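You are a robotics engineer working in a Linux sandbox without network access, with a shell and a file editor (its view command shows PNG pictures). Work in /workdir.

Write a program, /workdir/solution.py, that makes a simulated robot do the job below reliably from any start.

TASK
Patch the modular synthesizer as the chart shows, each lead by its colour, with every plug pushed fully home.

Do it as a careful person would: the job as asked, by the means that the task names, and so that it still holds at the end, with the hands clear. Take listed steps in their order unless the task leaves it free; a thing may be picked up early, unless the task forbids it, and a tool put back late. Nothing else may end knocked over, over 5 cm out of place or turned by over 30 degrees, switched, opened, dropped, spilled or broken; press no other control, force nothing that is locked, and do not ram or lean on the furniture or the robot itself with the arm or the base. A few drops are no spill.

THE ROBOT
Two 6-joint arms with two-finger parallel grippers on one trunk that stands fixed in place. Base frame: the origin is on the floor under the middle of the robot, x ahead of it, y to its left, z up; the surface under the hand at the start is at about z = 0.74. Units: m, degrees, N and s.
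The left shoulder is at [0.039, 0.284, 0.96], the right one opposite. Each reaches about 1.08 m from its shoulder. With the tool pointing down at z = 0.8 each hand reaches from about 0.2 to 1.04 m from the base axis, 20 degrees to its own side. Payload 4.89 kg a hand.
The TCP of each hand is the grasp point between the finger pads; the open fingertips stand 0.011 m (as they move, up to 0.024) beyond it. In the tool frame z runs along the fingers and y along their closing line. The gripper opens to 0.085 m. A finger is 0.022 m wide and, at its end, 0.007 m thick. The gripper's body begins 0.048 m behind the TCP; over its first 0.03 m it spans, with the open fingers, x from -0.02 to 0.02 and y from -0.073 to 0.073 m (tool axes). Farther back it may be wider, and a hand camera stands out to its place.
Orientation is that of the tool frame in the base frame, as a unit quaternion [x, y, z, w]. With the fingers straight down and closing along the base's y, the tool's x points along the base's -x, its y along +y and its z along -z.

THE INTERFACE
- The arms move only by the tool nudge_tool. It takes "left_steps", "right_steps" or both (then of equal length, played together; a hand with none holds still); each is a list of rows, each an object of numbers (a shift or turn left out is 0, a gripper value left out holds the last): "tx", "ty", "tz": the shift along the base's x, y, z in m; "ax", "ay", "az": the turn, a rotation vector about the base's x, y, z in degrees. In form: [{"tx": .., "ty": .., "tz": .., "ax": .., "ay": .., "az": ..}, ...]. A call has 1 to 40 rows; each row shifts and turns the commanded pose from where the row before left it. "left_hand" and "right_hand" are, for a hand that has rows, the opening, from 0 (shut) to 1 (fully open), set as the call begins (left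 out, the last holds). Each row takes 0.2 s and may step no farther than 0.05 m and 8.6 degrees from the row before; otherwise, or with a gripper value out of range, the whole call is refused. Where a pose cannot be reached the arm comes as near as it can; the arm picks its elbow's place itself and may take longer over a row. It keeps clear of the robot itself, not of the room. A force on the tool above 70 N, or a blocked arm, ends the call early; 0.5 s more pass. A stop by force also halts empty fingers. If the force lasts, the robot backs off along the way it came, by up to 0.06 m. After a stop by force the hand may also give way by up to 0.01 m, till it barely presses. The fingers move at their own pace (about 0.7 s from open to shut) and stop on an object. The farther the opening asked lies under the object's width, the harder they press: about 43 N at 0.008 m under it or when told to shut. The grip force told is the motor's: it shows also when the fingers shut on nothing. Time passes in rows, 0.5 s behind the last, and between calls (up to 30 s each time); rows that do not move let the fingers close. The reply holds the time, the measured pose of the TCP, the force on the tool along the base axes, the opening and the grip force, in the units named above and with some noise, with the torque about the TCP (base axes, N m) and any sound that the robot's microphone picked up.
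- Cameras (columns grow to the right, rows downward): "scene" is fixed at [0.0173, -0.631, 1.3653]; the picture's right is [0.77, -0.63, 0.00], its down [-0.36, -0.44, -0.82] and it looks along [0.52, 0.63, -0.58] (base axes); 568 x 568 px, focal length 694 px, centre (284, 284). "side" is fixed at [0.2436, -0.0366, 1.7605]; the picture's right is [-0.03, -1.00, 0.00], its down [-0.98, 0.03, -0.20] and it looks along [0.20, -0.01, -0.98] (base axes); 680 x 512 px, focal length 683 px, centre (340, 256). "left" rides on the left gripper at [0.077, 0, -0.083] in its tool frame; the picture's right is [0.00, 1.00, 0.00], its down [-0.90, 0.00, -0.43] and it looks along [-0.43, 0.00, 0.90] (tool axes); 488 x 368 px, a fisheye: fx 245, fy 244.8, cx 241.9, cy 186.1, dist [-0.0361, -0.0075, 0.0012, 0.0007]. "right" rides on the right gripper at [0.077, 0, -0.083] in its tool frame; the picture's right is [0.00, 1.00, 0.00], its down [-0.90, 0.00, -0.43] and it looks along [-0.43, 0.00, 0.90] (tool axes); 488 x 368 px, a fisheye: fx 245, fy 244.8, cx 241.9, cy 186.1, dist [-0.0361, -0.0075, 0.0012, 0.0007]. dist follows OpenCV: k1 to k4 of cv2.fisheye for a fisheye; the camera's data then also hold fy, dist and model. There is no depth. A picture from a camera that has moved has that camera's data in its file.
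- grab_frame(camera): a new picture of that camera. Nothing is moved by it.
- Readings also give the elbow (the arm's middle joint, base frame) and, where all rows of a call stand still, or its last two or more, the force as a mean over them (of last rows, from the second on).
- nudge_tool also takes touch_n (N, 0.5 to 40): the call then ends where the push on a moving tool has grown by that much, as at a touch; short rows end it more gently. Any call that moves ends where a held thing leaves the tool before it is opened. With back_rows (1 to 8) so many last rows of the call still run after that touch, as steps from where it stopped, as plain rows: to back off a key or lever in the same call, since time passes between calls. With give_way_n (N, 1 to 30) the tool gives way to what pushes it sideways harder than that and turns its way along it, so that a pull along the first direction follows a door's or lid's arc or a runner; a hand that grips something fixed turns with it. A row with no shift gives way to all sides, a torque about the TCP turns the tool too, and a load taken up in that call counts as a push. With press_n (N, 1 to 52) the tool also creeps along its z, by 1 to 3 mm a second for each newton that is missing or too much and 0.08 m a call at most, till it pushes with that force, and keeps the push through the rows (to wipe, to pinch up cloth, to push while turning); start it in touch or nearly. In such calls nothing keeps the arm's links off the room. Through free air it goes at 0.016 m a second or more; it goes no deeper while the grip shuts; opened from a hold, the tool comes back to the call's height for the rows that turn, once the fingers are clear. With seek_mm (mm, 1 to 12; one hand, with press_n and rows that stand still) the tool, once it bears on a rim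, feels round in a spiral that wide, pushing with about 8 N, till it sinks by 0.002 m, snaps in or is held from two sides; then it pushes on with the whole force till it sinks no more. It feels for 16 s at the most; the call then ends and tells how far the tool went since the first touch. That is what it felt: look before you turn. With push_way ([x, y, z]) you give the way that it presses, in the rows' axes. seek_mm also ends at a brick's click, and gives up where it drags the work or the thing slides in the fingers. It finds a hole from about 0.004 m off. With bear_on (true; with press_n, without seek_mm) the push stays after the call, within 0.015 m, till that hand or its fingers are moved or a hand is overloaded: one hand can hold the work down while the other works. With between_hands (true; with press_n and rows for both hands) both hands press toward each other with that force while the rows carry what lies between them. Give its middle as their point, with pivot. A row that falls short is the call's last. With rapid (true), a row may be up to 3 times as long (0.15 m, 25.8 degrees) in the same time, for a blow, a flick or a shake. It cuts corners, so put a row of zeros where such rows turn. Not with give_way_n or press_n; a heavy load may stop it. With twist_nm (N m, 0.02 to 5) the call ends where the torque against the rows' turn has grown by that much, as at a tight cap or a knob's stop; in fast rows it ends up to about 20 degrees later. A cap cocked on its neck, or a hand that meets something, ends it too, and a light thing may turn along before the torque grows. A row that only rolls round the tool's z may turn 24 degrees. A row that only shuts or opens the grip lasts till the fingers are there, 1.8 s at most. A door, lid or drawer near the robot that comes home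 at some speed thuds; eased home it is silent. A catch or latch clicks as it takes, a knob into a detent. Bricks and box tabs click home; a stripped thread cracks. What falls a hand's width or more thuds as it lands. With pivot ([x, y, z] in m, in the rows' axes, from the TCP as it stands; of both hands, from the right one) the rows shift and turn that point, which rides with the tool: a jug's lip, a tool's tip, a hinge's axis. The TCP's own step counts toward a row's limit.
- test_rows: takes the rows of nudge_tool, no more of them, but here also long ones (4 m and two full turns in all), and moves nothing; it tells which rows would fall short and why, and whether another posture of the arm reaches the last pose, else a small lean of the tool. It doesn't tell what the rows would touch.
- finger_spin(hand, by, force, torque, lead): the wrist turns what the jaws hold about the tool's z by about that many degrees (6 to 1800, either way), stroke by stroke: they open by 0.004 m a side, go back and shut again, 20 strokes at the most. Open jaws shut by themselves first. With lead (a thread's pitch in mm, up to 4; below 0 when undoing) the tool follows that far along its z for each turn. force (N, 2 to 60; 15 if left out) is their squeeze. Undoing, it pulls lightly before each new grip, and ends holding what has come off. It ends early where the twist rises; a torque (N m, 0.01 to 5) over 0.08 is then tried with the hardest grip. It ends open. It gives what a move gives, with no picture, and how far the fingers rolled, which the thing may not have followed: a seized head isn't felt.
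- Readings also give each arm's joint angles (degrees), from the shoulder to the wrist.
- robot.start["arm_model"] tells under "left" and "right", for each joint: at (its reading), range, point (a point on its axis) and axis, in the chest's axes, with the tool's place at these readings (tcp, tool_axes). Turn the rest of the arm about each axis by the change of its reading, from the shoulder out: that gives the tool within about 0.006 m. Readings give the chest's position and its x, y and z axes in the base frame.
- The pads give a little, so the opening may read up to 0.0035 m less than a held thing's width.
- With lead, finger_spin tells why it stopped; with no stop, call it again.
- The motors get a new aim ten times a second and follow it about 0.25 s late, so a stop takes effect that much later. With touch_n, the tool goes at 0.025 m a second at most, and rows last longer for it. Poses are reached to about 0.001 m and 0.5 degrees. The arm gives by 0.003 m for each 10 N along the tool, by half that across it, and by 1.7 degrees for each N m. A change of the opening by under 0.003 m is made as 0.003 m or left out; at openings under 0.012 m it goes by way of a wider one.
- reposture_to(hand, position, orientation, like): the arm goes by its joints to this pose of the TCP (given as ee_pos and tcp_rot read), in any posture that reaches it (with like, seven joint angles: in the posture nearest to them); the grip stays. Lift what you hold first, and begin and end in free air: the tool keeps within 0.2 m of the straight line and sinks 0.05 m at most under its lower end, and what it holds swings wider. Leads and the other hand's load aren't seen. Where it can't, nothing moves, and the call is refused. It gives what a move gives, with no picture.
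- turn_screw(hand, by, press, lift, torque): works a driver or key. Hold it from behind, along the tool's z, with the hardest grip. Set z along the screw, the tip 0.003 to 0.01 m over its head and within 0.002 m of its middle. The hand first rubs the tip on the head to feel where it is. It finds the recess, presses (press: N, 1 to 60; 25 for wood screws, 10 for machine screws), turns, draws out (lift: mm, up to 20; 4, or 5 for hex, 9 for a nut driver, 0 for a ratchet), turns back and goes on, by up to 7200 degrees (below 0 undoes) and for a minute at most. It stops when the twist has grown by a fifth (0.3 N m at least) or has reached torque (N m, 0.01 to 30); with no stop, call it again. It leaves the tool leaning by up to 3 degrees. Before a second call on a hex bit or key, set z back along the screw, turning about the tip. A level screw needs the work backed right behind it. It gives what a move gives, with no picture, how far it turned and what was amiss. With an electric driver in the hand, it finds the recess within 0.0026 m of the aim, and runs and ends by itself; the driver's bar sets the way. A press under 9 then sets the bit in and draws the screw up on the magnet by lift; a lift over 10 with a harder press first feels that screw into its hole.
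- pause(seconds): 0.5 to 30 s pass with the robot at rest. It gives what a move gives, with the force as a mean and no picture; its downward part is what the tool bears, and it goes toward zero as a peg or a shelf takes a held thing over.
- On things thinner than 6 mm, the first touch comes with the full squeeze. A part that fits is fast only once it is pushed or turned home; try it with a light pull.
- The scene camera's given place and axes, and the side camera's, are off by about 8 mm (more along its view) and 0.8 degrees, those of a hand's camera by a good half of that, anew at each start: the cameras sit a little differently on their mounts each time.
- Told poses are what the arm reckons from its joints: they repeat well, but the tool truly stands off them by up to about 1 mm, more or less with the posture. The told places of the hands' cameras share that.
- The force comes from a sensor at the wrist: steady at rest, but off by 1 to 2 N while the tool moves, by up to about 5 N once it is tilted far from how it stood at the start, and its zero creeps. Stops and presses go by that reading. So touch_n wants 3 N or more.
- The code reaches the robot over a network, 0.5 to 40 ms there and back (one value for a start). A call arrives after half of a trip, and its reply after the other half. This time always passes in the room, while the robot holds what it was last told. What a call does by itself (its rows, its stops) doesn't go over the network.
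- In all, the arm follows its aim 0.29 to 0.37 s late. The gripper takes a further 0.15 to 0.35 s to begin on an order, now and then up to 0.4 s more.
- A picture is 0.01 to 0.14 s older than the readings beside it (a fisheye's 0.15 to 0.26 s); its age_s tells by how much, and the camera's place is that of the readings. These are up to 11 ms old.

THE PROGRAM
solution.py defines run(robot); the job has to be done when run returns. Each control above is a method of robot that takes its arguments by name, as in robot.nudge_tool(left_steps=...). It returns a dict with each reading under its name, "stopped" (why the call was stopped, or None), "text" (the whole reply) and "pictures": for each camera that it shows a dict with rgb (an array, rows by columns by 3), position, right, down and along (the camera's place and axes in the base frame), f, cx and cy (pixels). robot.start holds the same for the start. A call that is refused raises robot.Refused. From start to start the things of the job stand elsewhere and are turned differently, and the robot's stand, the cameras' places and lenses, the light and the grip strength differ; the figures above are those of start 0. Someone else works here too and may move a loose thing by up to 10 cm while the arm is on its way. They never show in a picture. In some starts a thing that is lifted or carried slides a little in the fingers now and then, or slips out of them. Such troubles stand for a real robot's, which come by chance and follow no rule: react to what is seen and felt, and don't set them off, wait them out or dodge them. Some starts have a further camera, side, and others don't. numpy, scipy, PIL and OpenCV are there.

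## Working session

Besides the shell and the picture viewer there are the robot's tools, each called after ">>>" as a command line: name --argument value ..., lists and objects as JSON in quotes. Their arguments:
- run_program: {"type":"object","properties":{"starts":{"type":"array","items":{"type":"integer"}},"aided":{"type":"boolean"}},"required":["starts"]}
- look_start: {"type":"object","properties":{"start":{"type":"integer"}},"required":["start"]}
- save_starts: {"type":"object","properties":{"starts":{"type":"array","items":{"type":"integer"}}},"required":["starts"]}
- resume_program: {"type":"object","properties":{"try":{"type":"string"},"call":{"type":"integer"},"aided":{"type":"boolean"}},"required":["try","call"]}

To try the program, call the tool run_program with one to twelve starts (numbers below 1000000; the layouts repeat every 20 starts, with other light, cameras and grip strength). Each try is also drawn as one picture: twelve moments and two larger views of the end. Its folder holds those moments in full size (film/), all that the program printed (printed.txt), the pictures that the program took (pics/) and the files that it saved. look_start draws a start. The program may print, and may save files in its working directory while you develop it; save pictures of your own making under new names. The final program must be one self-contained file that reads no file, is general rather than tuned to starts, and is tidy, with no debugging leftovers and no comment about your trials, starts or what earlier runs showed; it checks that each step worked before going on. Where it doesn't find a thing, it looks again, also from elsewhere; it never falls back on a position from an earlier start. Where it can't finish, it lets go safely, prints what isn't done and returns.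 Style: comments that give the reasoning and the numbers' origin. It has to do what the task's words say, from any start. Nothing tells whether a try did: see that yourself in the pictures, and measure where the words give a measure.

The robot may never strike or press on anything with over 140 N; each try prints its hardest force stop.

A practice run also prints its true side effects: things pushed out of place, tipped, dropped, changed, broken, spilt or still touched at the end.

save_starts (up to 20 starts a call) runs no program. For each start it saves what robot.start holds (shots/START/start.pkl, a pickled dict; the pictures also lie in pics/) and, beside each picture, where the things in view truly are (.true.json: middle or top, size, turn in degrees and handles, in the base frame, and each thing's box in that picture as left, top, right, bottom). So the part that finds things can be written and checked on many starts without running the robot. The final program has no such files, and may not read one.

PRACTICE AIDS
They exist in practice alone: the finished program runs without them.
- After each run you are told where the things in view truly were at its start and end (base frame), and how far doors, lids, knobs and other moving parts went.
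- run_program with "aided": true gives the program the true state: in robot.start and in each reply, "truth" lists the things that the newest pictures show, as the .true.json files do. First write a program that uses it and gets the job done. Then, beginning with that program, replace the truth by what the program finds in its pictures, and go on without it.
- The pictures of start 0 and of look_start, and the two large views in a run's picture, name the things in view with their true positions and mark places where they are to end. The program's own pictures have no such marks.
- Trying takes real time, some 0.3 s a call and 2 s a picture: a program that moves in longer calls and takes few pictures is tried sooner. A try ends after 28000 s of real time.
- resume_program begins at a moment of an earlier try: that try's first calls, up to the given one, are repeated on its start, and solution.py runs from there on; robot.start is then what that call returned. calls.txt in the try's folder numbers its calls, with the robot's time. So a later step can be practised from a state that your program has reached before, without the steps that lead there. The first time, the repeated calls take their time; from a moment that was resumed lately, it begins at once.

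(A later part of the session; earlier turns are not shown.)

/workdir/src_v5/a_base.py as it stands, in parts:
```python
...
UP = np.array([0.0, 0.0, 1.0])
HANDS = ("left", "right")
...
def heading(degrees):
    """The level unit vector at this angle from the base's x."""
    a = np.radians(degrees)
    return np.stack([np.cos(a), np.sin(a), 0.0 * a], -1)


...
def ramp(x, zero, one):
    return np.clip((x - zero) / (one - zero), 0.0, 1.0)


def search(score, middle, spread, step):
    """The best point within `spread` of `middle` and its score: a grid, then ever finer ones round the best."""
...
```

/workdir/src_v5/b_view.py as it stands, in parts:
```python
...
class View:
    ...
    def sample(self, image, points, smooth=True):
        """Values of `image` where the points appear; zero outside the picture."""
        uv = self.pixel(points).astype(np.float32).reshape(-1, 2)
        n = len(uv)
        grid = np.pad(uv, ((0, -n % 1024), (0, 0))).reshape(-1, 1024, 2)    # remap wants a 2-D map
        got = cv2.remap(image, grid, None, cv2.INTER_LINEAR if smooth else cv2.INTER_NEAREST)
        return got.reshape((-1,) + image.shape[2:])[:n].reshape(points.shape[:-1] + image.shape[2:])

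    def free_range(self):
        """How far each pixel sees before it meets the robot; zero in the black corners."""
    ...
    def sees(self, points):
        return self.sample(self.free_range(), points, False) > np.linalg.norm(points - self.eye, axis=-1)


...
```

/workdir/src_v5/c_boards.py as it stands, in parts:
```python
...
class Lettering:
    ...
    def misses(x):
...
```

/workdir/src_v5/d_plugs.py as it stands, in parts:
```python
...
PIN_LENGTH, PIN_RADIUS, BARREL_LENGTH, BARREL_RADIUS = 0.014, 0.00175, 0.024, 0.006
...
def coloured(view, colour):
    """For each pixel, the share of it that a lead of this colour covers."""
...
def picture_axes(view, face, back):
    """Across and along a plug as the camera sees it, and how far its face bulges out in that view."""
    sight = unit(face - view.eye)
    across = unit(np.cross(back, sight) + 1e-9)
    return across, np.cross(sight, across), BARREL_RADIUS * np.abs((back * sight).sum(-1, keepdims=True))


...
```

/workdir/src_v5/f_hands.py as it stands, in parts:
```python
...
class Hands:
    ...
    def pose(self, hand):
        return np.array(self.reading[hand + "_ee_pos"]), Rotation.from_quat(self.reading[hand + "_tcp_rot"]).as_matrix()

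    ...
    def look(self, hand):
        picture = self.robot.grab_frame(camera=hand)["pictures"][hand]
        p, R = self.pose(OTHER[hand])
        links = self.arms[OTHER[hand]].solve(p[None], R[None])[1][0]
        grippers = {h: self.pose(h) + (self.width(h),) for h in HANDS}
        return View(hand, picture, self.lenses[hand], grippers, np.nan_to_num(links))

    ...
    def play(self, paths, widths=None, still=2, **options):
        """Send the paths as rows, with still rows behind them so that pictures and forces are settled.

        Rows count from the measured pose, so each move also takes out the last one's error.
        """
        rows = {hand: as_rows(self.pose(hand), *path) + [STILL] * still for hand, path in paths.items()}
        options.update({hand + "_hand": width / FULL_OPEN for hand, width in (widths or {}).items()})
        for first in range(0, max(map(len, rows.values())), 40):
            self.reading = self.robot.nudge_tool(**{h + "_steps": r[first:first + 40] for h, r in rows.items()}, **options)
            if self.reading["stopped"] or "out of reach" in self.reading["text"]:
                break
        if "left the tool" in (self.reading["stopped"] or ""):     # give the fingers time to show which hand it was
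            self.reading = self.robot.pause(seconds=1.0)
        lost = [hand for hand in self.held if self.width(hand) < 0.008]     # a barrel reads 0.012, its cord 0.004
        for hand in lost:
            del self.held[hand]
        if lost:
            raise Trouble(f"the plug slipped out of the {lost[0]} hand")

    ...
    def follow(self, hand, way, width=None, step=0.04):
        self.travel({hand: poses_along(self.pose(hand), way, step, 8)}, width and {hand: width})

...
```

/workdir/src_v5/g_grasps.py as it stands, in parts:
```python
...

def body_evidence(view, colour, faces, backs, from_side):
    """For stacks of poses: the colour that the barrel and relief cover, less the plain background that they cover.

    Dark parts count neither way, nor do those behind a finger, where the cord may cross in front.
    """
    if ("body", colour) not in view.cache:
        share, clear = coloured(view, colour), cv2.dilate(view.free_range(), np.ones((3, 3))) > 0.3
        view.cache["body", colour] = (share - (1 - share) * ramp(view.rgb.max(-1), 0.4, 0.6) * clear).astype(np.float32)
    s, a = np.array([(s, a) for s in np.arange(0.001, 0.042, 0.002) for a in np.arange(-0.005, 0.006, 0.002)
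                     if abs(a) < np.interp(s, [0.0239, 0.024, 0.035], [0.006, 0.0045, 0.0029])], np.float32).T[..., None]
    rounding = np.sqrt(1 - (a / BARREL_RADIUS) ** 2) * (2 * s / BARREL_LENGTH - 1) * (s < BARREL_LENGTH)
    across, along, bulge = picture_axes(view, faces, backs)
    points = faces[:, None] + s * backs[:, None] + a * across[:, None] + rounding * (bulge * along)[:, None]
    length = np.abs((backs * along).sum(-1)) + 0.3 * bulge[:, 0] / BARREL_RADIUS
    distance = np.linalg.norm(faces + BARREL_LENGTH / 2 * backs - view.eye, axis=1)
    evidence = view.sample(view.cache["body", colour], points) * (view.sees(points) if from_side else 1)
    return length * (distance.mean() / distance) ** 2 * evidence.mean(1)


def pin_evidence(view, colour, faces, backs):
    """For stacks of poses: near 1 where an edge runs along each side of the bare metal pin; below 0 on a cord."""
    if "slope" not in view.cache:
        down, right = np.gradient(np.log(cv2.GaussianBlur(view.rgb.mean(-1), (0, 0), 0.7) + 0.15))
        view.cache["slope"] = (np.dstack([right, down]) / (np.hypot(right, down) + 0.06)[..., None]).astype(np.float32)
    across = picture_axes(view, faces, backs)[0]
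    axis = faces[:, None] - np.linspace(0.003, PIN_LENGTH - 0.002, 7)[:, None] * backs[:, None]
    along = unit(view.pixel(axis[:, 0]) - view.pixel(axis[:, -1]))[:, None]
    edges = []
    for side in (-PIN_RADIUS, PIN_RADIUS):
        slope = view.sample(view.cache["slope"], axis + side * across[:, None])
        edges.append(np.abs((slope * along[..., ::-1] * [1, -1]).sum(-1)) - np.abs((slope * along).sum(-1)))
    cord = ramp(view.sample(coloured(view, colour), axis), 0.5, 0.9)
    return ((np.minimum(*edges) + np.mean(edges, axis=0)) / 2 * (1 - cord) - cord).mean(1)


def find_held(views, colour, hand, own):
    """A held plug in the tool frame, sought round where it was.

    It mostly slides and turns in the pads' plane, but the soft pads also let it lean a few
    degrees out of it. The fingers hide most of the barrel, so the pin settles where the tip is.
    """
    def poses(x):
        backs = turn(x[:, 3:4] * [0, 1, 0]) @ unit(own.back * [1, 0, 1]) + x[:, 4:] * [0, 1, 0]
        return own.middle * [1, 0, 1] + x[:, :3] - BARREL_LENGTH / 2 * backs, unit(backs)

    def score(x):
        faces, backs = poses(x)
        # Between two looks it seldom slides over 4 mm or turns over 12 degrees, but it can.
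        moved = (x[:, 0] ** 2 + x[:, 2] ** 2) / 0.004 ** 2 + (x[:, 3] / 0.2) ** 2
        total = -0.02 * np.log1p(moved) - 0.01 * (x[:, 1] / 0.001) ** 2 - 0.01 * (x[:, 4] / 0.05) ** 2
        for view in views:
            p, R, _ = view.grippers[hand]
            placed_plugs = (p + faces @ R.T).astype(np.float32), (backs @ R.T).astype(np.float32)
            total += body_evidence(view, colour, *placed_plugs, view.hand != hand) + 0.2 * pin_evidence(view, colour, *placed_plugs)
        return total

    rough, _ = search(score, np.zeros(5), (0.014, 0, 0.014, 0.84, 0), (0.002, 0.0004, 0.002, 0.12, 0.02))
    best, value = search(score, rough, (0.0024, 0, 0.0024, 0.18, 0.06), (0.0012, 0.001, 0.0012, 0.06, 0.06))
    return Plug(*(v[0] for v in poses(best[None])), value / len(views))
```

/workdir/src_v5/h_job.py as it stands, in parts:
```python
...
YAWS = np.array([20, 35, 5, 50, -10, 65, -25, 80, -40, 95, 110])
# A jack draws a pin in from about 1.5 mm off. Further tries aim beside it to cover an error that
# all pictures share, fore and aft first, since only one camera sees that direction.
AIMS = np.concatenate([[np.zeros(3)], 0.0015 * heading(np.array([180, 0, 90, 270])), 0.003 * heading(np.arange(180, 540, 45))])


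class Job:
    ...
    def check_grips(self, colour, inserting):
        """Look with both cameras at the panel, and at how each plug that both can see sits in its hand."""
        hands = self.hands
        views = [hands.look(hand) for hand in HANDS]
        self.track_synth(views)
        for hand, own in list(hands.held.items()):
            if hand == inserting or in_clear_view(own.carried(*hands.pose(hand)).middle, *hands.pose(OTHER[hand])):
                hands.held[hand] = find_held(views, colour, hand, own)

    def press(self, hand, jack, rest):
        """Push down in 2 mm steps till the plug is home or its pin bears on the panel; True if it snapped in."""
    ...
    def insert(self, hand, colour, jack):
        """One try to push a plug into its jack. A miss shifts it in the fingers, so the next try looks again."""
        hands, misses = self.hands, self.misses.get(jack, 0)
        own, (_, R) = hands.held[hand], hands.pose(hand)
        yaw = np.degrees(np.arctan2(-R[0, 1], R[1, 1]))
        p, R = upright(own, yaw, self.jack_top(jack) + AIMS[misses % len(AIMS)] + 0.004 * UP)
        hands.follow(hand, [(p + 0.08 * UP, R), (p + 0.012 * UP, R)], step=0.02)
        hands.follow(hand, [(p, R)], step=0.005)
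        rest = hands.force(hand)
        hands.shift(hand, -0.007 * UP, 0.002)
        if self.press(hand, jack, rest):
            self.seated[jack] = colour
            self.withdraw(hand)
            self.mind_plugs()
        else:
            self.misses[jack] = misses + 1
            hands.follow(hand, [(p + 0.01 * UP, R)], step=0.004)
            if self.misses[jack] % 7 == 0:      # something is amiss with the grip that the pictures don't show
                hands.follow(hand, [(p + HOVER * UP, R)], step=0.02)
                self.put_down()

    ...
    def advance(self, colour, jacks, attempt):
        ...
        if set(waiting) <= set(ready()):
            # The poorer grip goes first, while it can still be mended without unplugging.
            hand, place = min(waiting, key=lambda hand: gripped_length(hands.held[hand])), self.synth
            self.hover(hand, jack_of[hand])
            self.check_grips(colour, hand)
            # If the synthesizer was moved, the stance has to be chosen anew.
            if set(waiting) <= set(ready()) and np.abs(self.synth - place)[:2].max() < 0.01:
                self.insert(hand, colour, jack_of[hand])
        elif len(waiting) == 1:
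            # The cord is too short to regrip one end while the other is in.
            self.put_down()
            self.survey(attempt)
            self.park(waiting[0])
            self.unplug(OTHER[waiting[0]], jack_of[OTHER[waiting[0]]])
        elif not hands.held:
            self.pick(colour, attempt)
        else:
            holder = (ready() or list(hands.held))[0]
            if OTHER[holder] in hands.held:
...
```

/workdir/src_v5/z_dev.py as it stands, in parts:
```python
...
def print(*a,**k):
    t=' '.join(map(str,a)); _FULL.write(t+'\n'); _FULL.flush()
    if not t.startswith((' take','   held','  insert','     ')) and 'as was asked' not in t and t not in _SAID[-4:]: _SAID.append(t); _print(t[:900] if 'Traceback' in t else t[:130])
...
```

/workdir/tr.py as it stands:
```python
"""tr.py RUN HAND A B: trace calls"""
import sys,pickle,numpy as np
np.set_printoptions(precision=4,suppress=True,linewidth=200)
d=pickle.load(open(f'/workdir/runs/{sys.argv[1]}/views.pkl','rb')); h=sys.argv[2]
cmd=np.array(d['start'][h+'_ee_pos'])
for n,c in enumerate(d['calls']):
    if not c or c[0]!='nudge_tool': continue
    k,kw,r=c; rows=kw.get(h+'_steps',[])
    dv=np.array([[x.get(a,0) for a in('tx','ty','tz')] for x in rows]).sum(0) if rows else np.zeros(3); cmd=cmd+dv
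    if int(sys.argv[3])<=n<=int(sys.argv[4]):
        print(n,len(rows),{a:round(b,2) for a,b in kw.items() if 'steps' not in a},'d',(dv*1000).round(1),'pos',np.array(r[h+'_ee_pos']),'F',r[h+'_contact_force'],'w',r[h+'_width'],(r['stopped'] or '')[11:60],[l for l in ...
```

View /workdir/v/a.png

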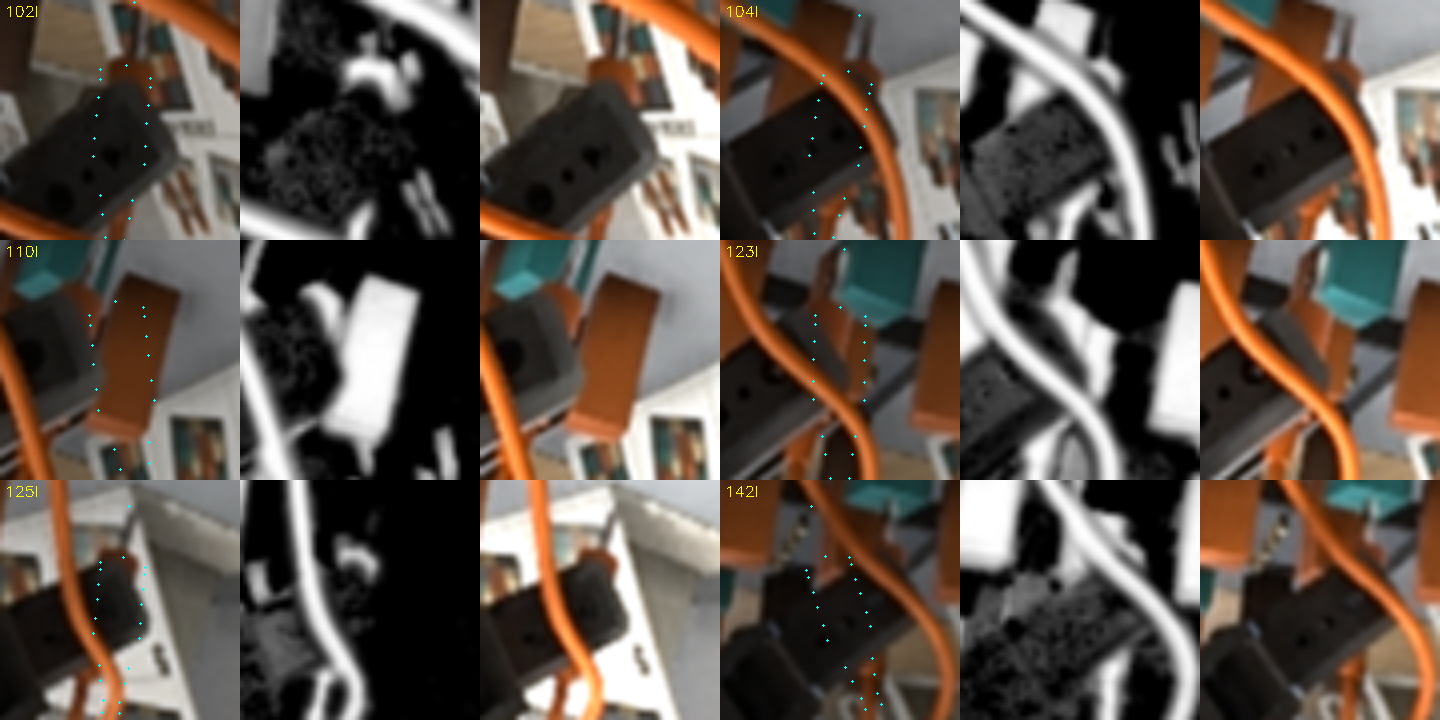

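```bash
cd /workdir && python3 tr.py 036_start18 left 450 484; for s in 7 9 11; do echo == $s; grep -B3 -A3 "False\|pop" runs/036_start$s/log.txt | cut -c1-130; done
```

```text
451 8 {} d [ -5.4   0.3 -93.2] pos [0.433  0.1777 0.851 ] F [-0.6, -0.3, 0.1] w 0.0115  
452 5 {} d [  0.1  -0.6 -11.7] pos [0.4332 0.1765 0.8392] F [0.6, 0.1, -0.7] w 0.0115  
453 6 {} d [ 0.  0. -7.] pos [0.4328 0.1775 0.8332] F [-0.5, 1.3, 2.1] w 0.0115  
454 5 {} d [ 0.  0. -2.] pos [0.4326 0.1775 0.8323] F [-0.1, 2.6, 4.1] w 0.0115  
455 5 {} d [ 0.  0. -2.] pos [0.4326 0.1773 0.8306] F [0.9, 2.5, 6.6] w 0.0115  
456 5 {} d [ 0.  0. -2.] pos [0.4328 0.1772 0.8286] F [0.4, 2.8, 6.6] w 0.0115  
457 5 {} d [ 0.  0. -2.] pos [0.4327 0.1772 0.8285] F [0.6, 3.6, 10.9] w 0.0115  
458 5 {} d [ 0.  0. -2.] pos [0.4325 0.1771 0.8283] F [0.6, 3.5, 16.4] w 0.0115  
459 5 {} d [ 0.  0. -2.] pos [0.4324 0.1772 0.8273] F [0.9, 3.8, 21.0] w 0.012  
460 5 {} d [ 0.  0. -2.] pos [0.4331 0.1772 0.8256] F [1.9, 4.3, 20.7] w 0.0115  
461 5 {} d [ 0.  0. -2.] pos [0.4331 0.1775 0.8246] F [1.9, 1.7, 22.6] w 0.0115  
462 5 {} d [0.  0.  5.6] pos [0.4335 0.1773 0.8247] F [0.4, 2.9, 9.2] w 0.0115  
463 4 {} d [0. 0. 2.] pos [0.4337 0.1772 0.825 ] F [0.9, 0.4, 3.6] w 0.0115  
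464 9 {} d [-0.6 -0.1 24.3] pos [0.4329 0.1766 0.8483] F [0.1, -0.6, -1.0] w 0.0115  
466 6 {'touch_n': 10} d [ 0.2  0.6 97. ] pos [0.4332 0.1773 0.9454] F [-0.4, -0.2, -1.0] w 0.0115  
469 8 {} d [ -1.    0.1 -95.3] pos [0.4321 0.1772 0.8499] F [0.1, 0.1, -0.1] w 0.0115  
470 5 {} d [  0.1   0.2 -11.8] pos [0.4321 0.1772 0.8384] F [0.0, -0.6, -0.1] w 0.0115  
471 6 {} d [ 0.  0. -7.] pos [0.4327 0.1773 0.8326] F [3.1, -0.5, 3.0] w 0.0115  
472 5 {} d [ 0.  0. -2.] pos [0.4326 0.1773 0.8308] F [3.8, 1.1, 3.6] w 0.0115  
473 5 {} d [ 0.  0. -2.] pos [0.4323 0.1775 0.8284] F [3.6, -1.9, 3.4] w 0.0115  
474 5 {} d [ 0.  0. -2.] pos [0.4328 0.1774 0.8275] F [0.2, -0.5, 7.2] w 0.0115  
475 5 {} d [ 0.  0. -2.] pos [0.4327 0.1774 0.8275] F [0.4, -0.2, 10.8] w 0.0115  
476 5 {} d [ 0.  0. -2.] pos [0.4325 0.1774 0.8273] F [0.9, 0.2, 16.6] w 0.0115  
477 5 {} d [ 0.  0. -2.] pos [0.4323 0.1774 0.8271] F [1.2, 0.7, 21.5] w 0.0115  
478 5 {} d [ 0.  0. -2.] pos [0.4317 0.1773 0.8259] F [1.7, 1.2, 25.1] w 0.0115  
479 6 {} d [0.  0.  6.1] pos [0.4323 0.1774 0.8261] F [1.8, -0.3, 9.2] w 0.0115  
480 3 {} d [0.  0.  1.8] pos [0.4325 0.1774 0.8263] F [1.2, -0.5, 3.1] w 0.0115  
481 8 {} d [-0.3  0.  21.8] pos [0.432  0.1776 0.8464] F [-0.3, -0.2, -1.1] w 0.0115  
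483 6 {'touch_n': 10} d [ 1.7 -0.1 97.7] pos [0.4329 0.1778 0.9446] F [0.5, -0.4, -0.2] w 0.0115  
== 7
     13.8 mm True
   held v54 r [13.9 -0.3 32.1] slant 48 lat -1 s 0.50 err [-1.4 -1.5 -0.7] tilt 2/1
  insert c314 right (4, 'rear') yaw 25
     1.2 mm False
   held v56 r [13.6 -0.6 32.4] slant 46 lat 0 s 0.52 err [-0.8 -0.6 -0.8] tilt 2/2
  insert c325 right (4, 'rear') yaw 25
     13.7 mm True
== 9
   held v70 r [ 7.6 -0.3 32.6] slant 47 lat -0 s 0.54 err [-1.3 -1.3  0.5] tilt 2/1
   held v70 l [12.4 -1.3 27.9] slant 48 lat 2 s 0.51 err [-0.6 -0.4  0.5] tilt 4/3
  insert c428 right (2, 'front') yaw 15
     -0.3 mm False
   held v72 r [ 7.4 -0.3 32.6] slant 47 lat -0 s 0.56 err [-1.2 -0.8  0.4] tilt 0/1
   held v72 l [12.1 -0.3 27.6] slant 48 lat 0 s 0.52 err [-0.2  0.2  0.7] tilt 4/4
  insert c439 right (2, 'front') yaw 15
== 11
  insert c577 left (3, 'front') yaw -17
     18.0 mm True
   held v94 r [14.9 -0.4 20.7] slant 62 lat -0 s 0.48 err [-6.4 -3.5  2.2] tilt 15/1
   [call 635 ['heard: pop']]
     up c654 [0.53 0.06 1.16] [-0.4 -0.1  0.3]
 take c664 v104 orange right [ 0.422 -0.015  0.957] 0.98 err [ 0.4 -2.   1.6] tilt 33/32 cost -1.10 slant 45 skew 0
   held v105 l [11.8  0.1 31.7] slant 46 lat 0 s 0.60 err [ 0.2 -0.5 -0.1] tilt 1/1
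```

```bash
cd /workdir && python3 - <<'EOF'
import re
def sub(f,a,b):
    s=open(f).read(); assert s.count(a)==1,(f,a,s.count(a)); open(f,'w').write(s.replace(a,b))
g='src/g_grasps.py'; h='src/h_job.py'
s=open(g).read()
a=s.index('def body_evidence'); b=s.index('def pin_evidence')
s=s[:a]+'''def body_evidence(view, colour, faces, backs, from_side):
    """For stacks of poses, spot by spot on the barrel and relief: above 0 on the colour, below 0 on plain background.

    Dark parts count neither way. Spots behind a finger, where the cord may cross in front, give NaN.
    """
    if ("body", colour) not in view.cache:
        share, clear = coloured(view, colour), cv2.dilate(view.free_range(), np.ones((3, 3))) > 0.3
        view.cache["body", colour] = (share - (1 - share) * ramp(view.rgb.max(-1), 0.4, 0.6) * clear).astype(np.float32)
    s, a = np.array([(s, a) for s in np.arange(0.001, 0.042, 0.002) for a in np.arange(-0.005, 0.006, 0.002)
                     if abs(a) < np.interp(s, [0.0239, 0.024, 0.035], [0.006, 0.0045, 0.0029])], np.float32).T[..., None]
    rounding = np.sqrt(1 - (a / BARREL_RADIUS) ** 2) * (2 * s / BARREL_LENGTH - 1) * (s < BARREL_LENGTH)
    across, along, bulge = picture_axes(view, faces, backs)
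    points = faces[:, None] + s * backs[:, None] + a * across[:, None] + rounding * (bulge * along)[:, None]
    # Each spot counts by the area that it covers in the picture.
    length = np.abs((backs * along).sum(-1)) + 0.3 * bulge[:, 0] / BARREL_RADIUS
    distance = np.linalg.norm(faces + BARREL_LENGTH / 2 * backs - view.eye, axis=1)
    evidence = (length * (distance.mean() / distance) ** 2)[:, None] * view.sample(view.cache["body", colour], points)
    return np.where(view.sees(points), evidence, np.nan) if from_side else evidence


'''+s[b:]
open(g,'w').write(s)
sub(g,'''    degrees out of it. The fingers hide most of the barrel, so the pin settles where the tip is.
''','''    degrees out of it. The fingers hide most of the barrel, so the pin settles where the tip is.
    Of one camera's views the least favourable counts at each spot: a block of the same
    colour is not behind the plug in all of them.
''')
sub(g,'''        for view in views:
            p, R, _ = view.grippers[hand]
            placed_plugs = (p + faces @ R.T).astype(np.float32), (backs @ R.T).astype(np.float32)
            total += body_evidence(view, colour, *placed_plugs, view.hand != hand) + 0.2 * pin_evidence(view, colour, *placed_plugs)
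        return total
''','''        for camera in HANDS:
            bodies, pins = [], []
            for view in (view for view in views if view.hand == camera):
                p, R, _ = view.grippers[hand]
                plugs = (p + faces @ R.T).astype(np.float32), (backs @ R.T).astype(np.float32)
                bodies.append(body_evidence(view, colour, *plugs, camera != hand))
                pins.append(pin_evidence(view, colour, *plugs))
            total += np.nan_to_num(np.fmin.reduce(bodies)).mean(1) + 0.2 * np.mean(pins, axis=0)
        return total
''')
sub(g,"value / len(views))","value)")
sub(h,'''        """Look with both cameras at the panel, and at how each plug that both can see sits in its hand."""
        hands = self.hands
        views = [hands.look(hand) for hand in HANDS]
''','''        """Look with both cameras at the panel, and at how each plug that both can see sits in its hand.

        A second look from 3.5 cm lower shows the plugs against another background.
        """
        hands, (p, R) = self.hands, self.hands.pose(inserting)
        views = [hands.look(hand) for hand in HANDS]
        hands.follow(inserting, [(p - 0.035 * UP, R)], step=0.02)
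        views += [hands.look(hand) for hand in HANDS]
''')
sub(h,"[(p + 0.08 * UP, R), (p + 0.012 * UP, R)]","[(p + 0.07 * UP, R), (p + 0.012 * UP, R)]")
sub(h,'''# A jack draws a pin in from about 1.5 mm off. Further tries aim beside it to cover an error that
# all pictures share, fore and aft first, since only one camera sees that direction.
AIMS = np.concatenate([[np.zeros(3)], 0.0015 * heading(np.array([180, 0, 90, 270])), 0.003 * heading(np.arange(180, 540, 45))])
''','''# A jack draws a pin in from about 1.5 mm off. Each stance gets three tries: one at the jack, and two
# beside it to cover an error that all pictures share, fore and aft first, which only one camera sees.
AIMS = np.concatenate([np.outer([0, 1, -1], off * heading(way)) for off, way in
                       ((0.0015, 180), (0.0015, 90), (0.003, 180), (0.003, 90), (0.003, 135), (0.003, 45))])
''')
sub(h,'''            if self.misses[jack] % 7 == 0:      # something''','''            if self.misses[jack] % 9 == 0:      # something''')
sub(h,'''        elif len(waiting) == 1:
            # The cord is too short to regrip one end while the other is in.
''','''            return
        # A new grip starts with a new stance and a try at the jack's middle.
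        self.misses = {jack: count + -count % 3 for jack, count in self.misses.items()}
        if len(waiting) == 1:
            # The cord is too short to regrip one end while the other is in.
''')
sub('src/f_hands.py','''            self.reading = self.robot.pause(seconds=1.0)''','''            self.reading = dict(self.robot.pause(seconds=1.0), stopped=self.reading["stopped"])''') if False else None
EOF
grep -n "0.001" src/h_job.py | head; ./build.sh dev; cat t13.py
```

```text
15:                       ((0.0015, 180), (0.0015, 90), (0.003, 180), (0.003, 90), (0.003, 135), (0.003, 45))])
133:        drifts = 0.001 * steps @ np.linalg.svd(way_in[None])[2][1:]
274:        if hands.width(hand) > 0.001:       # they shut on a cord
380:            hands.shift(hand, -0.002 * UP, 0.001)
456:                    if hand not in self.hands.held and 0.001 < self.hands.width(hand) < 0.02:
517:            found.append(lifts[(edge * ndimage.gaussian_filter1d(own, 12, order=1) * (lifts > -0.0015)).argmax()])
1802 solution.py
exec(open('dev.py').read())
import sys
cases=pickle.load(open('held.pkl','rb'))
def views_of(c):
    out=[]
    for e in c['log']:
        pic=dict(e['picture']); pic['rgb']=cv2.imdecode(pic['rgb'],1); L=Lens(pic); L.mount,L.gain=c['lenses'][e['hand']]
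        v=View(e['hand'],pic,L,e['grippers'],e['links']); v.truth=e['truth']; v.held={h:Plug(*x) for h,x in e['held'].items()}; v.index=c['k']; out.append(v)
    return out
def one(c):
    views=views_of(c); hand=c['hand']; own=views[0].held[hand]; p,R=views[0].grippers[hand][:2]
    use=[v for v in views if v.hand==hand or in_clear_view(own.carried(p,R).middle,*v.grippers[v.hand][:2])]
    r=find_held(use,c['colour'],hand,own); q=r.carried(p,R)
    T=[t for v in views for t in v.truth if t['name']==c['colour']+' plug']
    mid=q.face+0.0105*q.back; t=min(T,key=lambda t:np.linalg.norm(p-t['centre']))
    pe=[pin_evidence(v,c['colour'],q.face[None],q.back[None])[0] for v in sorted(views,key=lambda v:v.hand!=hand)]
    be=[body_evidence(v,c['colour'],q.face[None],q.back[None],v.hand!=hand)[0] for v in sorted(views,key=lambda v:v.hand!=hand)]
    return np.r_[((mid-t['centre'])@R)*1000,angle_between(q.back,UP)-t['tilt'],slant_of(r),slant_of(own),1000*np.linalg.norm(r.middle-own.middle),pe,be,len(use),plug_score([v for v in views if v.hand==hand],c['colour'],q.face[None],q.back[None])]
if __name__=='__main__':
    import multiprocessing as mp
    t=time.time(); E=np.array(mp.Pool(2).map(one,cases)); np.save('heldE.npy',E)
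    bad=(np.linalg.norm(E[:,:3],axis=1)>3)|(np.abs(E[:,3])>8)
    print('n',len(E),'bad',bad.sum(),'mean',E[~bad,:4].mean(0).round(2),'std',E[~bad,:4].std(0).round(2),'%.0fs'%(time.time()-t))
    print('single',(E[:,11]==1).sum(),E[(E[:,11]==1)&~bad,:4].std(0)); print('pct 0/2/10/50 pin own, pin other, body own, body other'); print(np.percentile(E[~bad,7:],[0,2,10,50],axis=0).round(2))
    print('change: slant',np.percentile(np.abs(E[~bad,4]-E[~bad,5]),[50,90,99,100]).round(1),'mid',np.percentile(E[~bad,6],[50,90,99,100]).round(1))
    for k in np.flatnonzero(bad): print(k,cases[k]['run'],cases[k]['k'],cases[k]['hand'],E[k].round(2))
```

>>> run_program --starts '[16,17,19,38,31,24]' --aided true

```text
start 16: the program ran to its end; ended at 1292 s after 788 calls; force stops 0; side effects: none; picture: runs/037_start16/film.png
truly, at the start (base frame, m): yellow lead middle [0.465, 0.201, 0.743]; yellow plug middle [0.371, 0.239, 0.746], turned -101.0 degrees; yellow plug middle [0.364, 0.2, 0.746], turned -101.0 degrees; green lead middle [0.41, -0.191, 0.745]; green plug middle [0.314, -0.226, 0.746], turned -59.0 degrees; green plug middle [0.332, -0.256, 0.746], turned -59.0 degrees; red lead middle [0.52, 0.279, 0.743]; red plug middle [0.431, 0.328, 0.746], turned -107.0 degrees; red plug middle [0.419, 0.29, 0.746], turned -107.0 degrees; blue lead middle [0.42, -0.159, 0.745]; blue plug middle [0.336, -0.098, 0.746], turned -115.0 degrees; blue plug middle [0.321, -0.14, 0.746], turned -111.0 degrees; orange lead middle [0.313, 0.009, 0.743]; orange plug middle [0.38, 0.086, 0.746], turned 150.0 degrees; orange plug middle [0.345, 0.106, 0.746], turned 150.0 degrees; cleaner bottle middle [0.51, 0.42, 0.789], turned -75.0 degrees
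truly, at the end (base frame, m): yellow lead middle [0.538, 0.109, 0.838]; yellow plug middle [0.48, 0.125, 0.802], turned -105.0 degrees; yellow plug middle [0.484, 0.069, 0.803], turned 0.0 degrees; green lead middle [0.556, 0.058, 0.829]; green plug middle [0.52, 0.128, 0.803], turned -166.0 degrees; green plug middle [0.489, 0.013, 0.803], turned -68.0 degrees; red lead middle [0.509, 0.011, 0.831]; red plug middle [0.533, -0.04, 0.803], turned 56.0 degrees; red plug middle [0.524, 0.072, 0.803], turned -107.0 degrees; blue lead middle [0.583, -0.043, 0.821]; blue plug middle [0.529, 0.016, 0.803], turned 165.0 degrees; blue plug middle [0.538, -0.095, 0.802], turned -60.0 degrees; orange lead middle [0.553, -0.064, 0.836]; orange plug middle [0.493, -0.043, 0.802], turned -114.0 degrees; orange plug middle [0.498, -0.099, 0.802], turned -30.0 degrees; orange block middle [0.415, -0.46, 0.785], turned -96.0 degrees
Done: every lead is patched as the chart shows and was seen to be home.
plug z 0.802 0.803
seated 10 pecks 12 takes 10
calls 788 cpu 159

start 17: the program ran to its end; ended at 1530 s after 901 calls; force stops 0; side effects: none; picture: runs/037_start17/film.png
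truly, at the start (base frame, m): yellow lead middle [0.389, 0.091, 0.76]; yellow plug middle [0.352, 0.184, 0.746], turned -128.0 degrees; yellow plug middle [0.327, 0.152, 0.746], turned -127.0 degrees; green lead middle [0.505, -0.27, 0.743]; green plug middle [0.407, -0.24, 0.746], turned -96.0 degrees; green plug middle [0.403, -0.28, 0.746], turned -96.0 degrees; red lead middle [0.448, 0.264, 0.743]; red plug middle [0.376, 0.336, 0.746], turned -124.0 degrees; red plug middle [0.354, 0.303, 0.746], turned -124.0 degrees; blue lead middle [0.37, -0.181, 0.743]; blue plug middle [0.269, -0.174, 0.746], turned -82.0 degrees; blue plug middle [0.274, -0.214, 0.746], turned -82.0 degrees; orange lead middle [0.293, -0.113, 0.743]; orange plug middle [0.283, -0.022, 0.746], turned -174.0 degrees; orange plug middle [0.243, -0.026, 0.746], turned -174.0 degrees; patch chart middle [0.72, -0.076, 0.873], turned -75.0 degrees
truly, at the end (base frame, m): yellow lead middle [0.475, 0.091, 0.824]; yellow plug middle [0.434, 0.069, 0.803], turned -135.0 degrees; yellow plug middle [0.438, 0.124, 0.803], turned 17.0 degrees; green lead middle [0.486, 0.062, 0.881]; green plug middle [0.429, 0.013, 0.803], turned -80.0 degrees; green plug middle [0.478, 0.121, 0.803], turned 166.0 degrees; red lead middle [0.486, 0.004, 0.892]; red plug middle [0.464, -0.046, 0.803], turned 29.0 degrees; red plug middle [0.474, 0.065, 0.803], turned -121.0 degrees; blue lead middle [0.477, -0.051, 0.892]; blue plug middle [0.459, -0.102, 0.803], turned 46.0 degrees; blue plug middle [0.469, 0.01, 0.803], turned -113.0 degrees; orange lead middle [0.455, -0.061, 0.882]; orange plug middle [0.419, -0.099, 0.803], turned -71.0 degrees; orange plug middle [0.424, -0.043, 0.803], turned -166.0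 degrees; orange block middle [0.365, -0.46, 0.785], turned -96.0 degrees
   [call 462 ['heard: pop']]
Done: every lead is patched as the chart shows and was seen to be home.
plug z 0.803 0.803
seated 10 pecks 12 takes 12
calls 901 cpu 185

start 19: the program ran to its end; ended at 1405 s after 863 calls; force stops 0; side effects: none; picture: runs/037_start19/film.png
truly, at the start (base frame, m): yellow lead middle [0.544, 0.183, 0.743]; yellow plug middle [0.463, 0.244, 0.746], turned -116.0 degrees; yellow plug middle [0.445, 0.208, 0.746], turned -115.0 degrees; green lead middle [0.347, -0.274, 0.743]; green plug middle [0.255, -0.23, 0.746], turned -104.0 degrees; green plug middle [0.245, -0.269, 0.746], turned -104.0 degrees; red lead middle [0.351, 0.367, 0.743]; red plug middle [0.253, 0.332, 0.746], turned -51.0 degrees; red plug middle [0.279, 0.301, 0.746], turned -51.0 degrees; blue lead middle [0.451, -0.222, 0.743]; blue plug middle [0.355, -0.186, 0.746], turned -99.0 degrees; blue plug middle [0.349, -0.225, 0.746], turned -99.0 degrees; orange lead middle [0.328, 0.048, 0.743]; orange plug middle [0.349, 0.148, 0.746], turned 179.0 degrees; orange plug middle [0.309, 0.148, 0.746], turned 179.0 degrees; polish bottle middle [0.545, 0.425, 0.795], turned -75.0 degrees
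truly, at the end (base frame, m): yellow lead middle [0.446, 0.112, 0.828]; yellow plug middle [0.388, 0.127, 0.803], turned -92.0 degrees; yellow plug middle [0.395, 0.072, 0.803], turned -10.0 degrees; green lead middle [0.365, 0.063, 0.8]; green plug middle [0.402, 0.016, 0.803], turned -58.0 degrees; green plug middle [0.427, 0.132, 0.803], turned 131.0 degrees; red lead middle [0.466, 0.022, 0.888]; red plug middle [0.449, -0.034, 0.803], turned 43.0 degrees; red plug middle [0.434, 0.077, 0.803], turned -104.0 degrees; blue lead middle [0.475, -0.03, 0.887]; blue plug middle [0.455, -0.09, 0.803], turned -76.0 degrees; blue plug middle [0.442, 0.021, 0.803], turned 151.0 degrees; orange lead middle [0.415, -0.073, 0.896]; orange plug middle [0.416, -0.095, 0.803], turned 38.0 degrees; orange plug middle [0.409, -0.039, 0.803], turned -109.0 degrees; orange block middle [0.365, -0.46, 0.785], turned -96.0 degrees
   CAUGHT c564 [0.31 0.13 1.12] [-2.5 -0.  -0.3]
   ASIDE [0.01 0.24 0.03] [-0.93 -2.15  0.51]
   MOVED v108 [-21.    5.6   9.1]
Done: every lead is patched as the chart shows and was seen to be home.
synth moved [-22.   6.   9.]
plug z 0.803 0.803
seated 10 pecks 14 takes 10
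calls 863 cpu 186

start 38: the program ran to its end; ended at 1632 s after 959 calls; force stops 0; side effects: none; picture: runs/037_start38/film.png
truly, at the start (base frame, m): yellow lead middle [0.387, 0.234, 0.743]; yellow plug middle [0.291, 0.269, 0.746], turned -99.0 degrees; yellow plug middle [0.285, 0.23, 0.746], turned -99.0 degrees; green lead middle [0.432, -0.276, 0.743]; green plug middle [0.341, -0.235, 0.746], turned -107.0 degrees; green plug middle [0.329, -0.273, 0.746], turned -107.0 degrees; red lead middle [0.365, 0.382, 0.743]; red plug middle [0.263, 0.371, 0.746], turned -73.0 degrees; red plug middle [0.275, 0.333, 0.746], turned -73.0 degrees; blue lead middle [0.454, -0.189, 0.743]; blue plug middle [0.37, -0.132, 0.746], turned -113.0 degrees; blue plug middle [0.354, -0.169, 0.746], turned -113.0 degrees; orange lead middle [0.332, -0.069, 0.743]; orange plug middle [0.312, 0.032, 0.746], turned -143.0 degrees; orange plug middle [0.28, 0.008, 0.746], turned -143.0 degrees; polish bottle middle [0.545, 0.475, 0.795], turned -75.0 degrees
truly, at the end (base frame, m): yellow lead middle [0.46, 0.14, 0.849]; yellow plug middle [0.411, 0.183, 0.802], turned -141.0 degrees; yellow plug middle [0.403, 0.128, 0.803], turned -55.0 degrees; green lead middle [0.392, 0.144, 0.826]; green plug middle [0.395, 0.072, 0.803], turned -18.0 degrees; green plug middle [0.45, 0.178, 0.803], turned -139.0 degrees; red lead middle [0.483, 0.057, 0.868]; red plug middle [0.427, 0.011, 0.803], turned 39.0 degrees; red plug middle [0.442, 0.122, 0.803], turned -106.0 degrees; blue lead middle [0.451, 0.011, 0.89]; blue plug middle [0.419, -0.044, 0.803], turned -71.0 degrees; blue plug middle [0.435, 0.067, 0.803], turned 105.0 degrees; orange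 lead middle [0.349, -0.008, 0.818]; orange plug middle [0.379, -0.038, 0.803], turned -14.0 degrees; orange plug middle [0.387, 0.017, 0.802], turned -154.0 degrees; oil bottle middle [0.38, 0.47, 0.783], turned -75.0 degrees
   MOVED v41 [ 2.1 -0.5  0.1]
   LOST v56 [0. 0. 0.]
   MOVED v81 [ 2.6 -0.6  0.4]
   MOVED v85 [-2.4  0.8 -0.2]
   CAUGHT c736 [0.31 0.27 0.88] [ 2.8 -1.  -1.9]
   ASIDE [0.02 0.18 0.09] [ 0.02  1.63 -0.78]
   MOVED v136 [-2.1  0.4 -0. ]
   MOVED v164 [ 2.2 -0.5  0.2]
Done: every lead is patched as the chart shows and was seen to be home.
plug z 0.802 0.803
seated 10 pecks 13 takes 14
calls 959 cpu 194

start 31: the program ran to its end; ended at 1579 s after 945 calls; force stops 0; side effects: none; picture: runs/037_start31/film.png
truly, at the start (base frame, m): yellow lead middle [0.506, 0.355, 0.748]; yellow plug middle [0.415, 0.311, 0.746], turned -52.0 degrees; yellow plug middle [0.439, 0.28, 0.746], turned -52.0 degrees; green lead middle [0.621, -0.219, 0.743]; green plug middle [0.53, -0.174, 0.746], turned -105.0 degrees; green plug middle [0.52, -0.212, 0.746], turned -105.0 degrees; red lead middle [0.599, 0.355, 0.743]; red plug middle [0.521, 0.422, 0.746], turned -119.0 degrees; red plug middle [0.502, 0.387, 0.746], turned -119.0 degrees; blue lead middle [0.445, -0.04, 0.745]; blue plug middle [0.349, -0.07, 0.746], turned -62.0 degrees; blue plug middle [0.365, -0.104, 0.746], turned -60.0 degrees; orange lead middle [0.464, 0.05, 0.744]; orange plug middle [0.43, 0.145, 0.746], turned -149.0 degrees; orange plug middle [0.395, 0.125, 0.746], turned -147.0 degrees; polish bottle middle [0.645, 0.525, 0.795], turned -75.0 degrees
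truly, at the end (base frame, m): yellow lead middle [0.587, 0.214, 0.824]; yellow plug middle [0.534, 0.228, 0.802], turned -112.0 degrees; yellow plug middle [0.537, 0.172, 0.803], turned 1.0 degrees; green lead middle [0.513, 0.171, 0.813]; green plug middle [0.539, 0.116, 0.803], turned 11.0 degrees; green plug middle [0.574, 0.23, 0.803], turned 155.0 degrees; red lead middle [0.624, 0.114, 0.816]; red plug middle [0.577, 0.174, 0.803], turned -165.0 degrees; red plug middle [0.582, 0.062, 0.802], turned -3.0 degrees; blue lead middle [0.575, 0.07, 0.888]; blue plug middle [0.584, 0.006, 0.803], turned -72.0 degrees; blue plug middle [0.579, 0.118, 0.803], turned 151.0 degrees; orange lead middle [0.594, 0.014, 0.841]; orange plug middle [0.544, 0.004, 0.803], turned 171.0 degrees; orange plug middle [0.542, 0.06, 0.803], turned -16.0 degrees; oil bottle middle [0.48, 0.52, 0.783], turned -75.0 degrees
orange lead: no room for both hands over the panel
   [call 680 ['heard: pop']]
Done: every lead is patched as the chart shows and was seen to be home.
plug z 0.802 0.803
seated 10 pecks 12 takes 14
calls 945 cpu 186

start 24: the program ran to its end; ended at 1285 s after 792 calls; force stops 0; side effects: none; picture: runs/037_start24/film.png
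truly, at the start (base frame, m): yellow lead middle [0.45, 0.166, 0.743]; yellow plug middle [0.352, 0.192, 0.746], turned -94.0 degrees; yellow plug middle [0.35, 0.152, 0.746], turned -94.0 degrees; green lead middle [0.587, -0.34, 0.743]; green plug middle [0.512, -0.271, 0.746], turned -121.0 degrees; green plug middle [0.491, -0.305, 0.746], turned -121.0 degrees; red lead middle [0.603, 0.294, 0.743]; red plug middle [0.504, 0.317, 0.746], turned -91.0 degrees; red plug middle [0.503, 0.277, 0.746], turned -91.0 degrees; blue lead middle [0.472, -0.175, 0.743]; blue plug middle [0.369, -0.181, 0.746], turned -67.0 degrees; blue plug middle [0.384, -0.217, 0.746], turned -67.0 degrees; orange lead middle [0.407, -0.005, 0.743]; orange plug middle [0.376, 0.091, 0.746], turned -151.0 degrees; orange plug middle [0.341, 0.072, 0.746], turned -151.0 degrees; modular synthesizer middle [0.559, 0.006, 0.772], turned -86.0 degrees
truly, at the end (base frame, m): yellow lead middle [0.564, 0.08, 0.857]; yellow plug middle [0.505, 0.114, 0.803], turned -111.0 degrees; yellow plug middle [0.51, 0.059, 0.803], turned -47.0 degrees; green lead middle [0.495, 0.061, 0.823]; green plug middle [0.514, 0.002, 0.803], turned 11.0 degrees; green plug middle [0.545, 0.117, 0.802], turned 174.0 degrees; red lead middle [0.608, 0.011, 0.853]; red plug middle [0.558, -0.05, 0.803], turned 38.0 degrees; red plug middle [0.549, 0.062, 0.803], turned -97.0 degrees; blue lead middle [0.611, -0.057, 0.844]; blue plug middle [0.554, 0.006, 0.803], turned 155.0 degrees; blue plug middle [0.562, -0.106, 0.803], turned -63.0 degrees; orange lead middle [0.534, -0.087, 0.895]; orange plug middle [0.522, -0.109, 0.803], turned 30.0 degrees; orange plug middle [0.518, -0.053, 0.803], turned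 -110.0 degrees; orange block middle [0.415, -0.46, 0.785], turned -96.0 degrees
   CAUGHT c654 [0.37 0.19 0.88] [ 2.7 -0.7 -2.4]
   ASIDE [-0.02  0.24  0.09] [-0.44  1.94 -0.73]
Done: every lead is patched as the chart shows and was seen to be home.
plug z 0.802 0.803
seated 10 pecks 10 takes 11
calls 792 cpu 153
```

```bash
cd /workdir && rm -rf src_v6 && cp -r src src_v6; cat > st.py <<'EOF'
import re,glob,sys,numpy as np
for b in sys.argv[1:]:
    E=[];T=[]
    for f in sorted(glob.glob(f'runs/{b}_*/log.txt')):
        for l in open(f):
            m=re.search(r'held v.*err \[(.*)\] tilt (\d+)/(\d+)',l)
            if m:
                e=np.array(m[1].split(),float); E.append(e); T.append(int(m[2])-int(m[3]))
                if np.hypot(*e[:2])>2.2 or abs(T[-1])>5: print(f[5:-8],l.strip())
    E=np.array(E); print(b,len(E),'mean',E.mean(0).round(2),'xy pct50/90/99',np.percentile(np.hypot(E[:,0],E[:,1]),[50,90,99]).round(2),'tilt',np.percentile(np.abs(T),[50,90,99]))
EOF
python3 st.py 036 037; for s in 17 31; do echo == $s; grep -B9 -A5 "pop" runs/037_start$s/log.txt | cut -c1-130; done
```

```text
036_start11 held v94 r [14.9 -0.4 20.7] slant 62 lat -0 s 0.48 err [-6.4 -3.5  2.2] tilt 15/1
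036_start18 held v104 r [12.7  0.1 26.4] slant 50 lat -1 s 0.52 err [-2.8 -0.6  1.2] tilt 3/1
036_start18 held v106 r [13.   0.7 26.5] slant 50 lat -1 s 0.49 err [-2.4 -0.2  0.6] tilt 1/4
036_start18 held v108 r [13.   0.5 26.5] slant 49 lat -1 s 0.52 err [-2.6 -0.5  0.1] tilt 1/4
036_start18 held v110 r [ 7.4  0.8 36.8] slant 71 lat -0 s 0.72 err [12.2  3.  -3.1] tilt 22/3
036_start18 held v123 r [ 9.  -0.2 33.5] slant 54 lat 1 s 0.65 err [ 4.4  1.1 -1.5] tilt 11/0
036_start18 held v125 r [ 9.8 -0.  31.7] slant 56 lat 0 s 0.45 err [ 3.5  0.7 -0.7] tilt 1/11
036_start18 held v127 r [ 8.5  0.4 33.4] slant 53 lat -0 s 0.50 err [ 4.   1.  -0.6] tilt 3/12
036_start9 held v89 r [12.  -0.3 27.5] slant 48 lat -0 s 0.56 err [-1.8 -1.5 -0.1] tilt 3/1
036 123 mean [-0.3  -0.31 -0.07] xy pct50/90/99 [0.91 1.89 6.69] tilt [ 1.    2.   13.34]
037_start16 held v81 l [13.9  0.  31.8] slant 46 lat -1 s 0.90 err [-2.2  0.1 -0.3] tilt 2/1
037_start17 held v78 l [14.9  0.2 22.9] slant 60 lat 0 s 0.91 err [-2.6  1.8 35.8] tilt 8/0
037_start38 held v56 l [12.1  0.3 24.7] slant 51 lat -1 s 0.90 err [-2.3  0.3 35.9] tilt 1/1
037_start38 held v136 l [11.1  0.3 30.7] slant 51 lat -2 s 1.12 err [-2.   3.2 35.5] tilt 6/14
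037 120 mean [-0.43  0.29 23.34] xy pct50/90/99 [0.79 1.31 3.  ] tilt [1.   1.1  7.05]
== 17
     14.0 mm True
 take c349 v69 green right [ 0.397 -0.238  0.746] 0.99 err [0.2 0.5 0. ] tilt 90/90 cost -0.35 slant 53 skew 20
     up c375 [ 0.42 -0.24  1.16] [-0.  -0.4 -0.2]
 take c391 v73 green left [0.408 0.004 0.935] 0.83 err [-0.  -1.6  0.1] tilt 10/3 cost -1.26 slant 45 skew 0
   held v74 r [11.4  1.2 33.5] slant 54 lat -3 s 1.09 err [-0.7 -0.4 35.4] tilt 4/4
   held v74 l [12.4  0.6 26.3] slant 53 lat -0 s 1.16 err [-0.2  0.9  0.9] tilt 8/8
  insert c404 right (2, 'front') yaw 15
     13.9 mm True
   held v78 l [14.9  0.2 22.9] slant 60 lat 0 s 0.91 err [-2.6  1.8 35.8] tilt 8/0
   [call 462 ['heard: pop']]
     up c481 [0.42 0.01 1.16] [-0.3  0.3 -0.3]
 take c491 v90 green left [0.381 0.001 0.936] 0.86 err [0.2 1.  2.9] tilt 14/10 cost -1.10 slant 45 skew 0
   held v91 r [12.3 -0.3 30.8] slant 43 lat 0 s 1.08 err [-0.6  0.1  0.2] tilt 2/1
   held v91 l [12.3  0.4 30.5] slant 47 lat -0 s 0.99 err [-0.2  0.1 35. ] tilt 2/3
  insert c504 left (0, 'rear') yaw -25
== 31
     0.7 mm False
   held v111 r [12.1  0.  31.3] slant 48 lat 1 s 1.06 err [ 0.1 -0.5 34.6] tilt 1/1
   held v111 l [11.  -0.  26.6] slant 52 lat 0 s 1.16 err [-0.8  0.4  0.2] tilt 7/7
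  insert c628 right (4, 'front') yaw 22
     13.7 mm True
orange lead: no room for both hands over the panel
orange lead: no room for both hands over the panel
orange lead: no room for both hands over the panel
orange lead: no room for both hands over the panel
   [call 680 ['heard: pop']]
     up c699 [ 0.53 -0.    1.16] [-0.  -0.1  0.1]
 take c709 v123 orange left [0.439 0.013 0.95 ] 0.98 err [0.7 0.5 1.9] tilt 30/29 cost -1.26 slant 45 skew 0
   held v124 r [12.3  0.8 30.3] slant 51 lat -1 s 1.15 err [-0.6 -0.2 -0.2] tilt 6/4
   held v124 l [12.3 -0.4 30.6] slant 47 lat 1 s 1.00 err [-0.3  0.6 36. ] tilt 2/1
  insert c722 left (3, 'front') yaw -18
```

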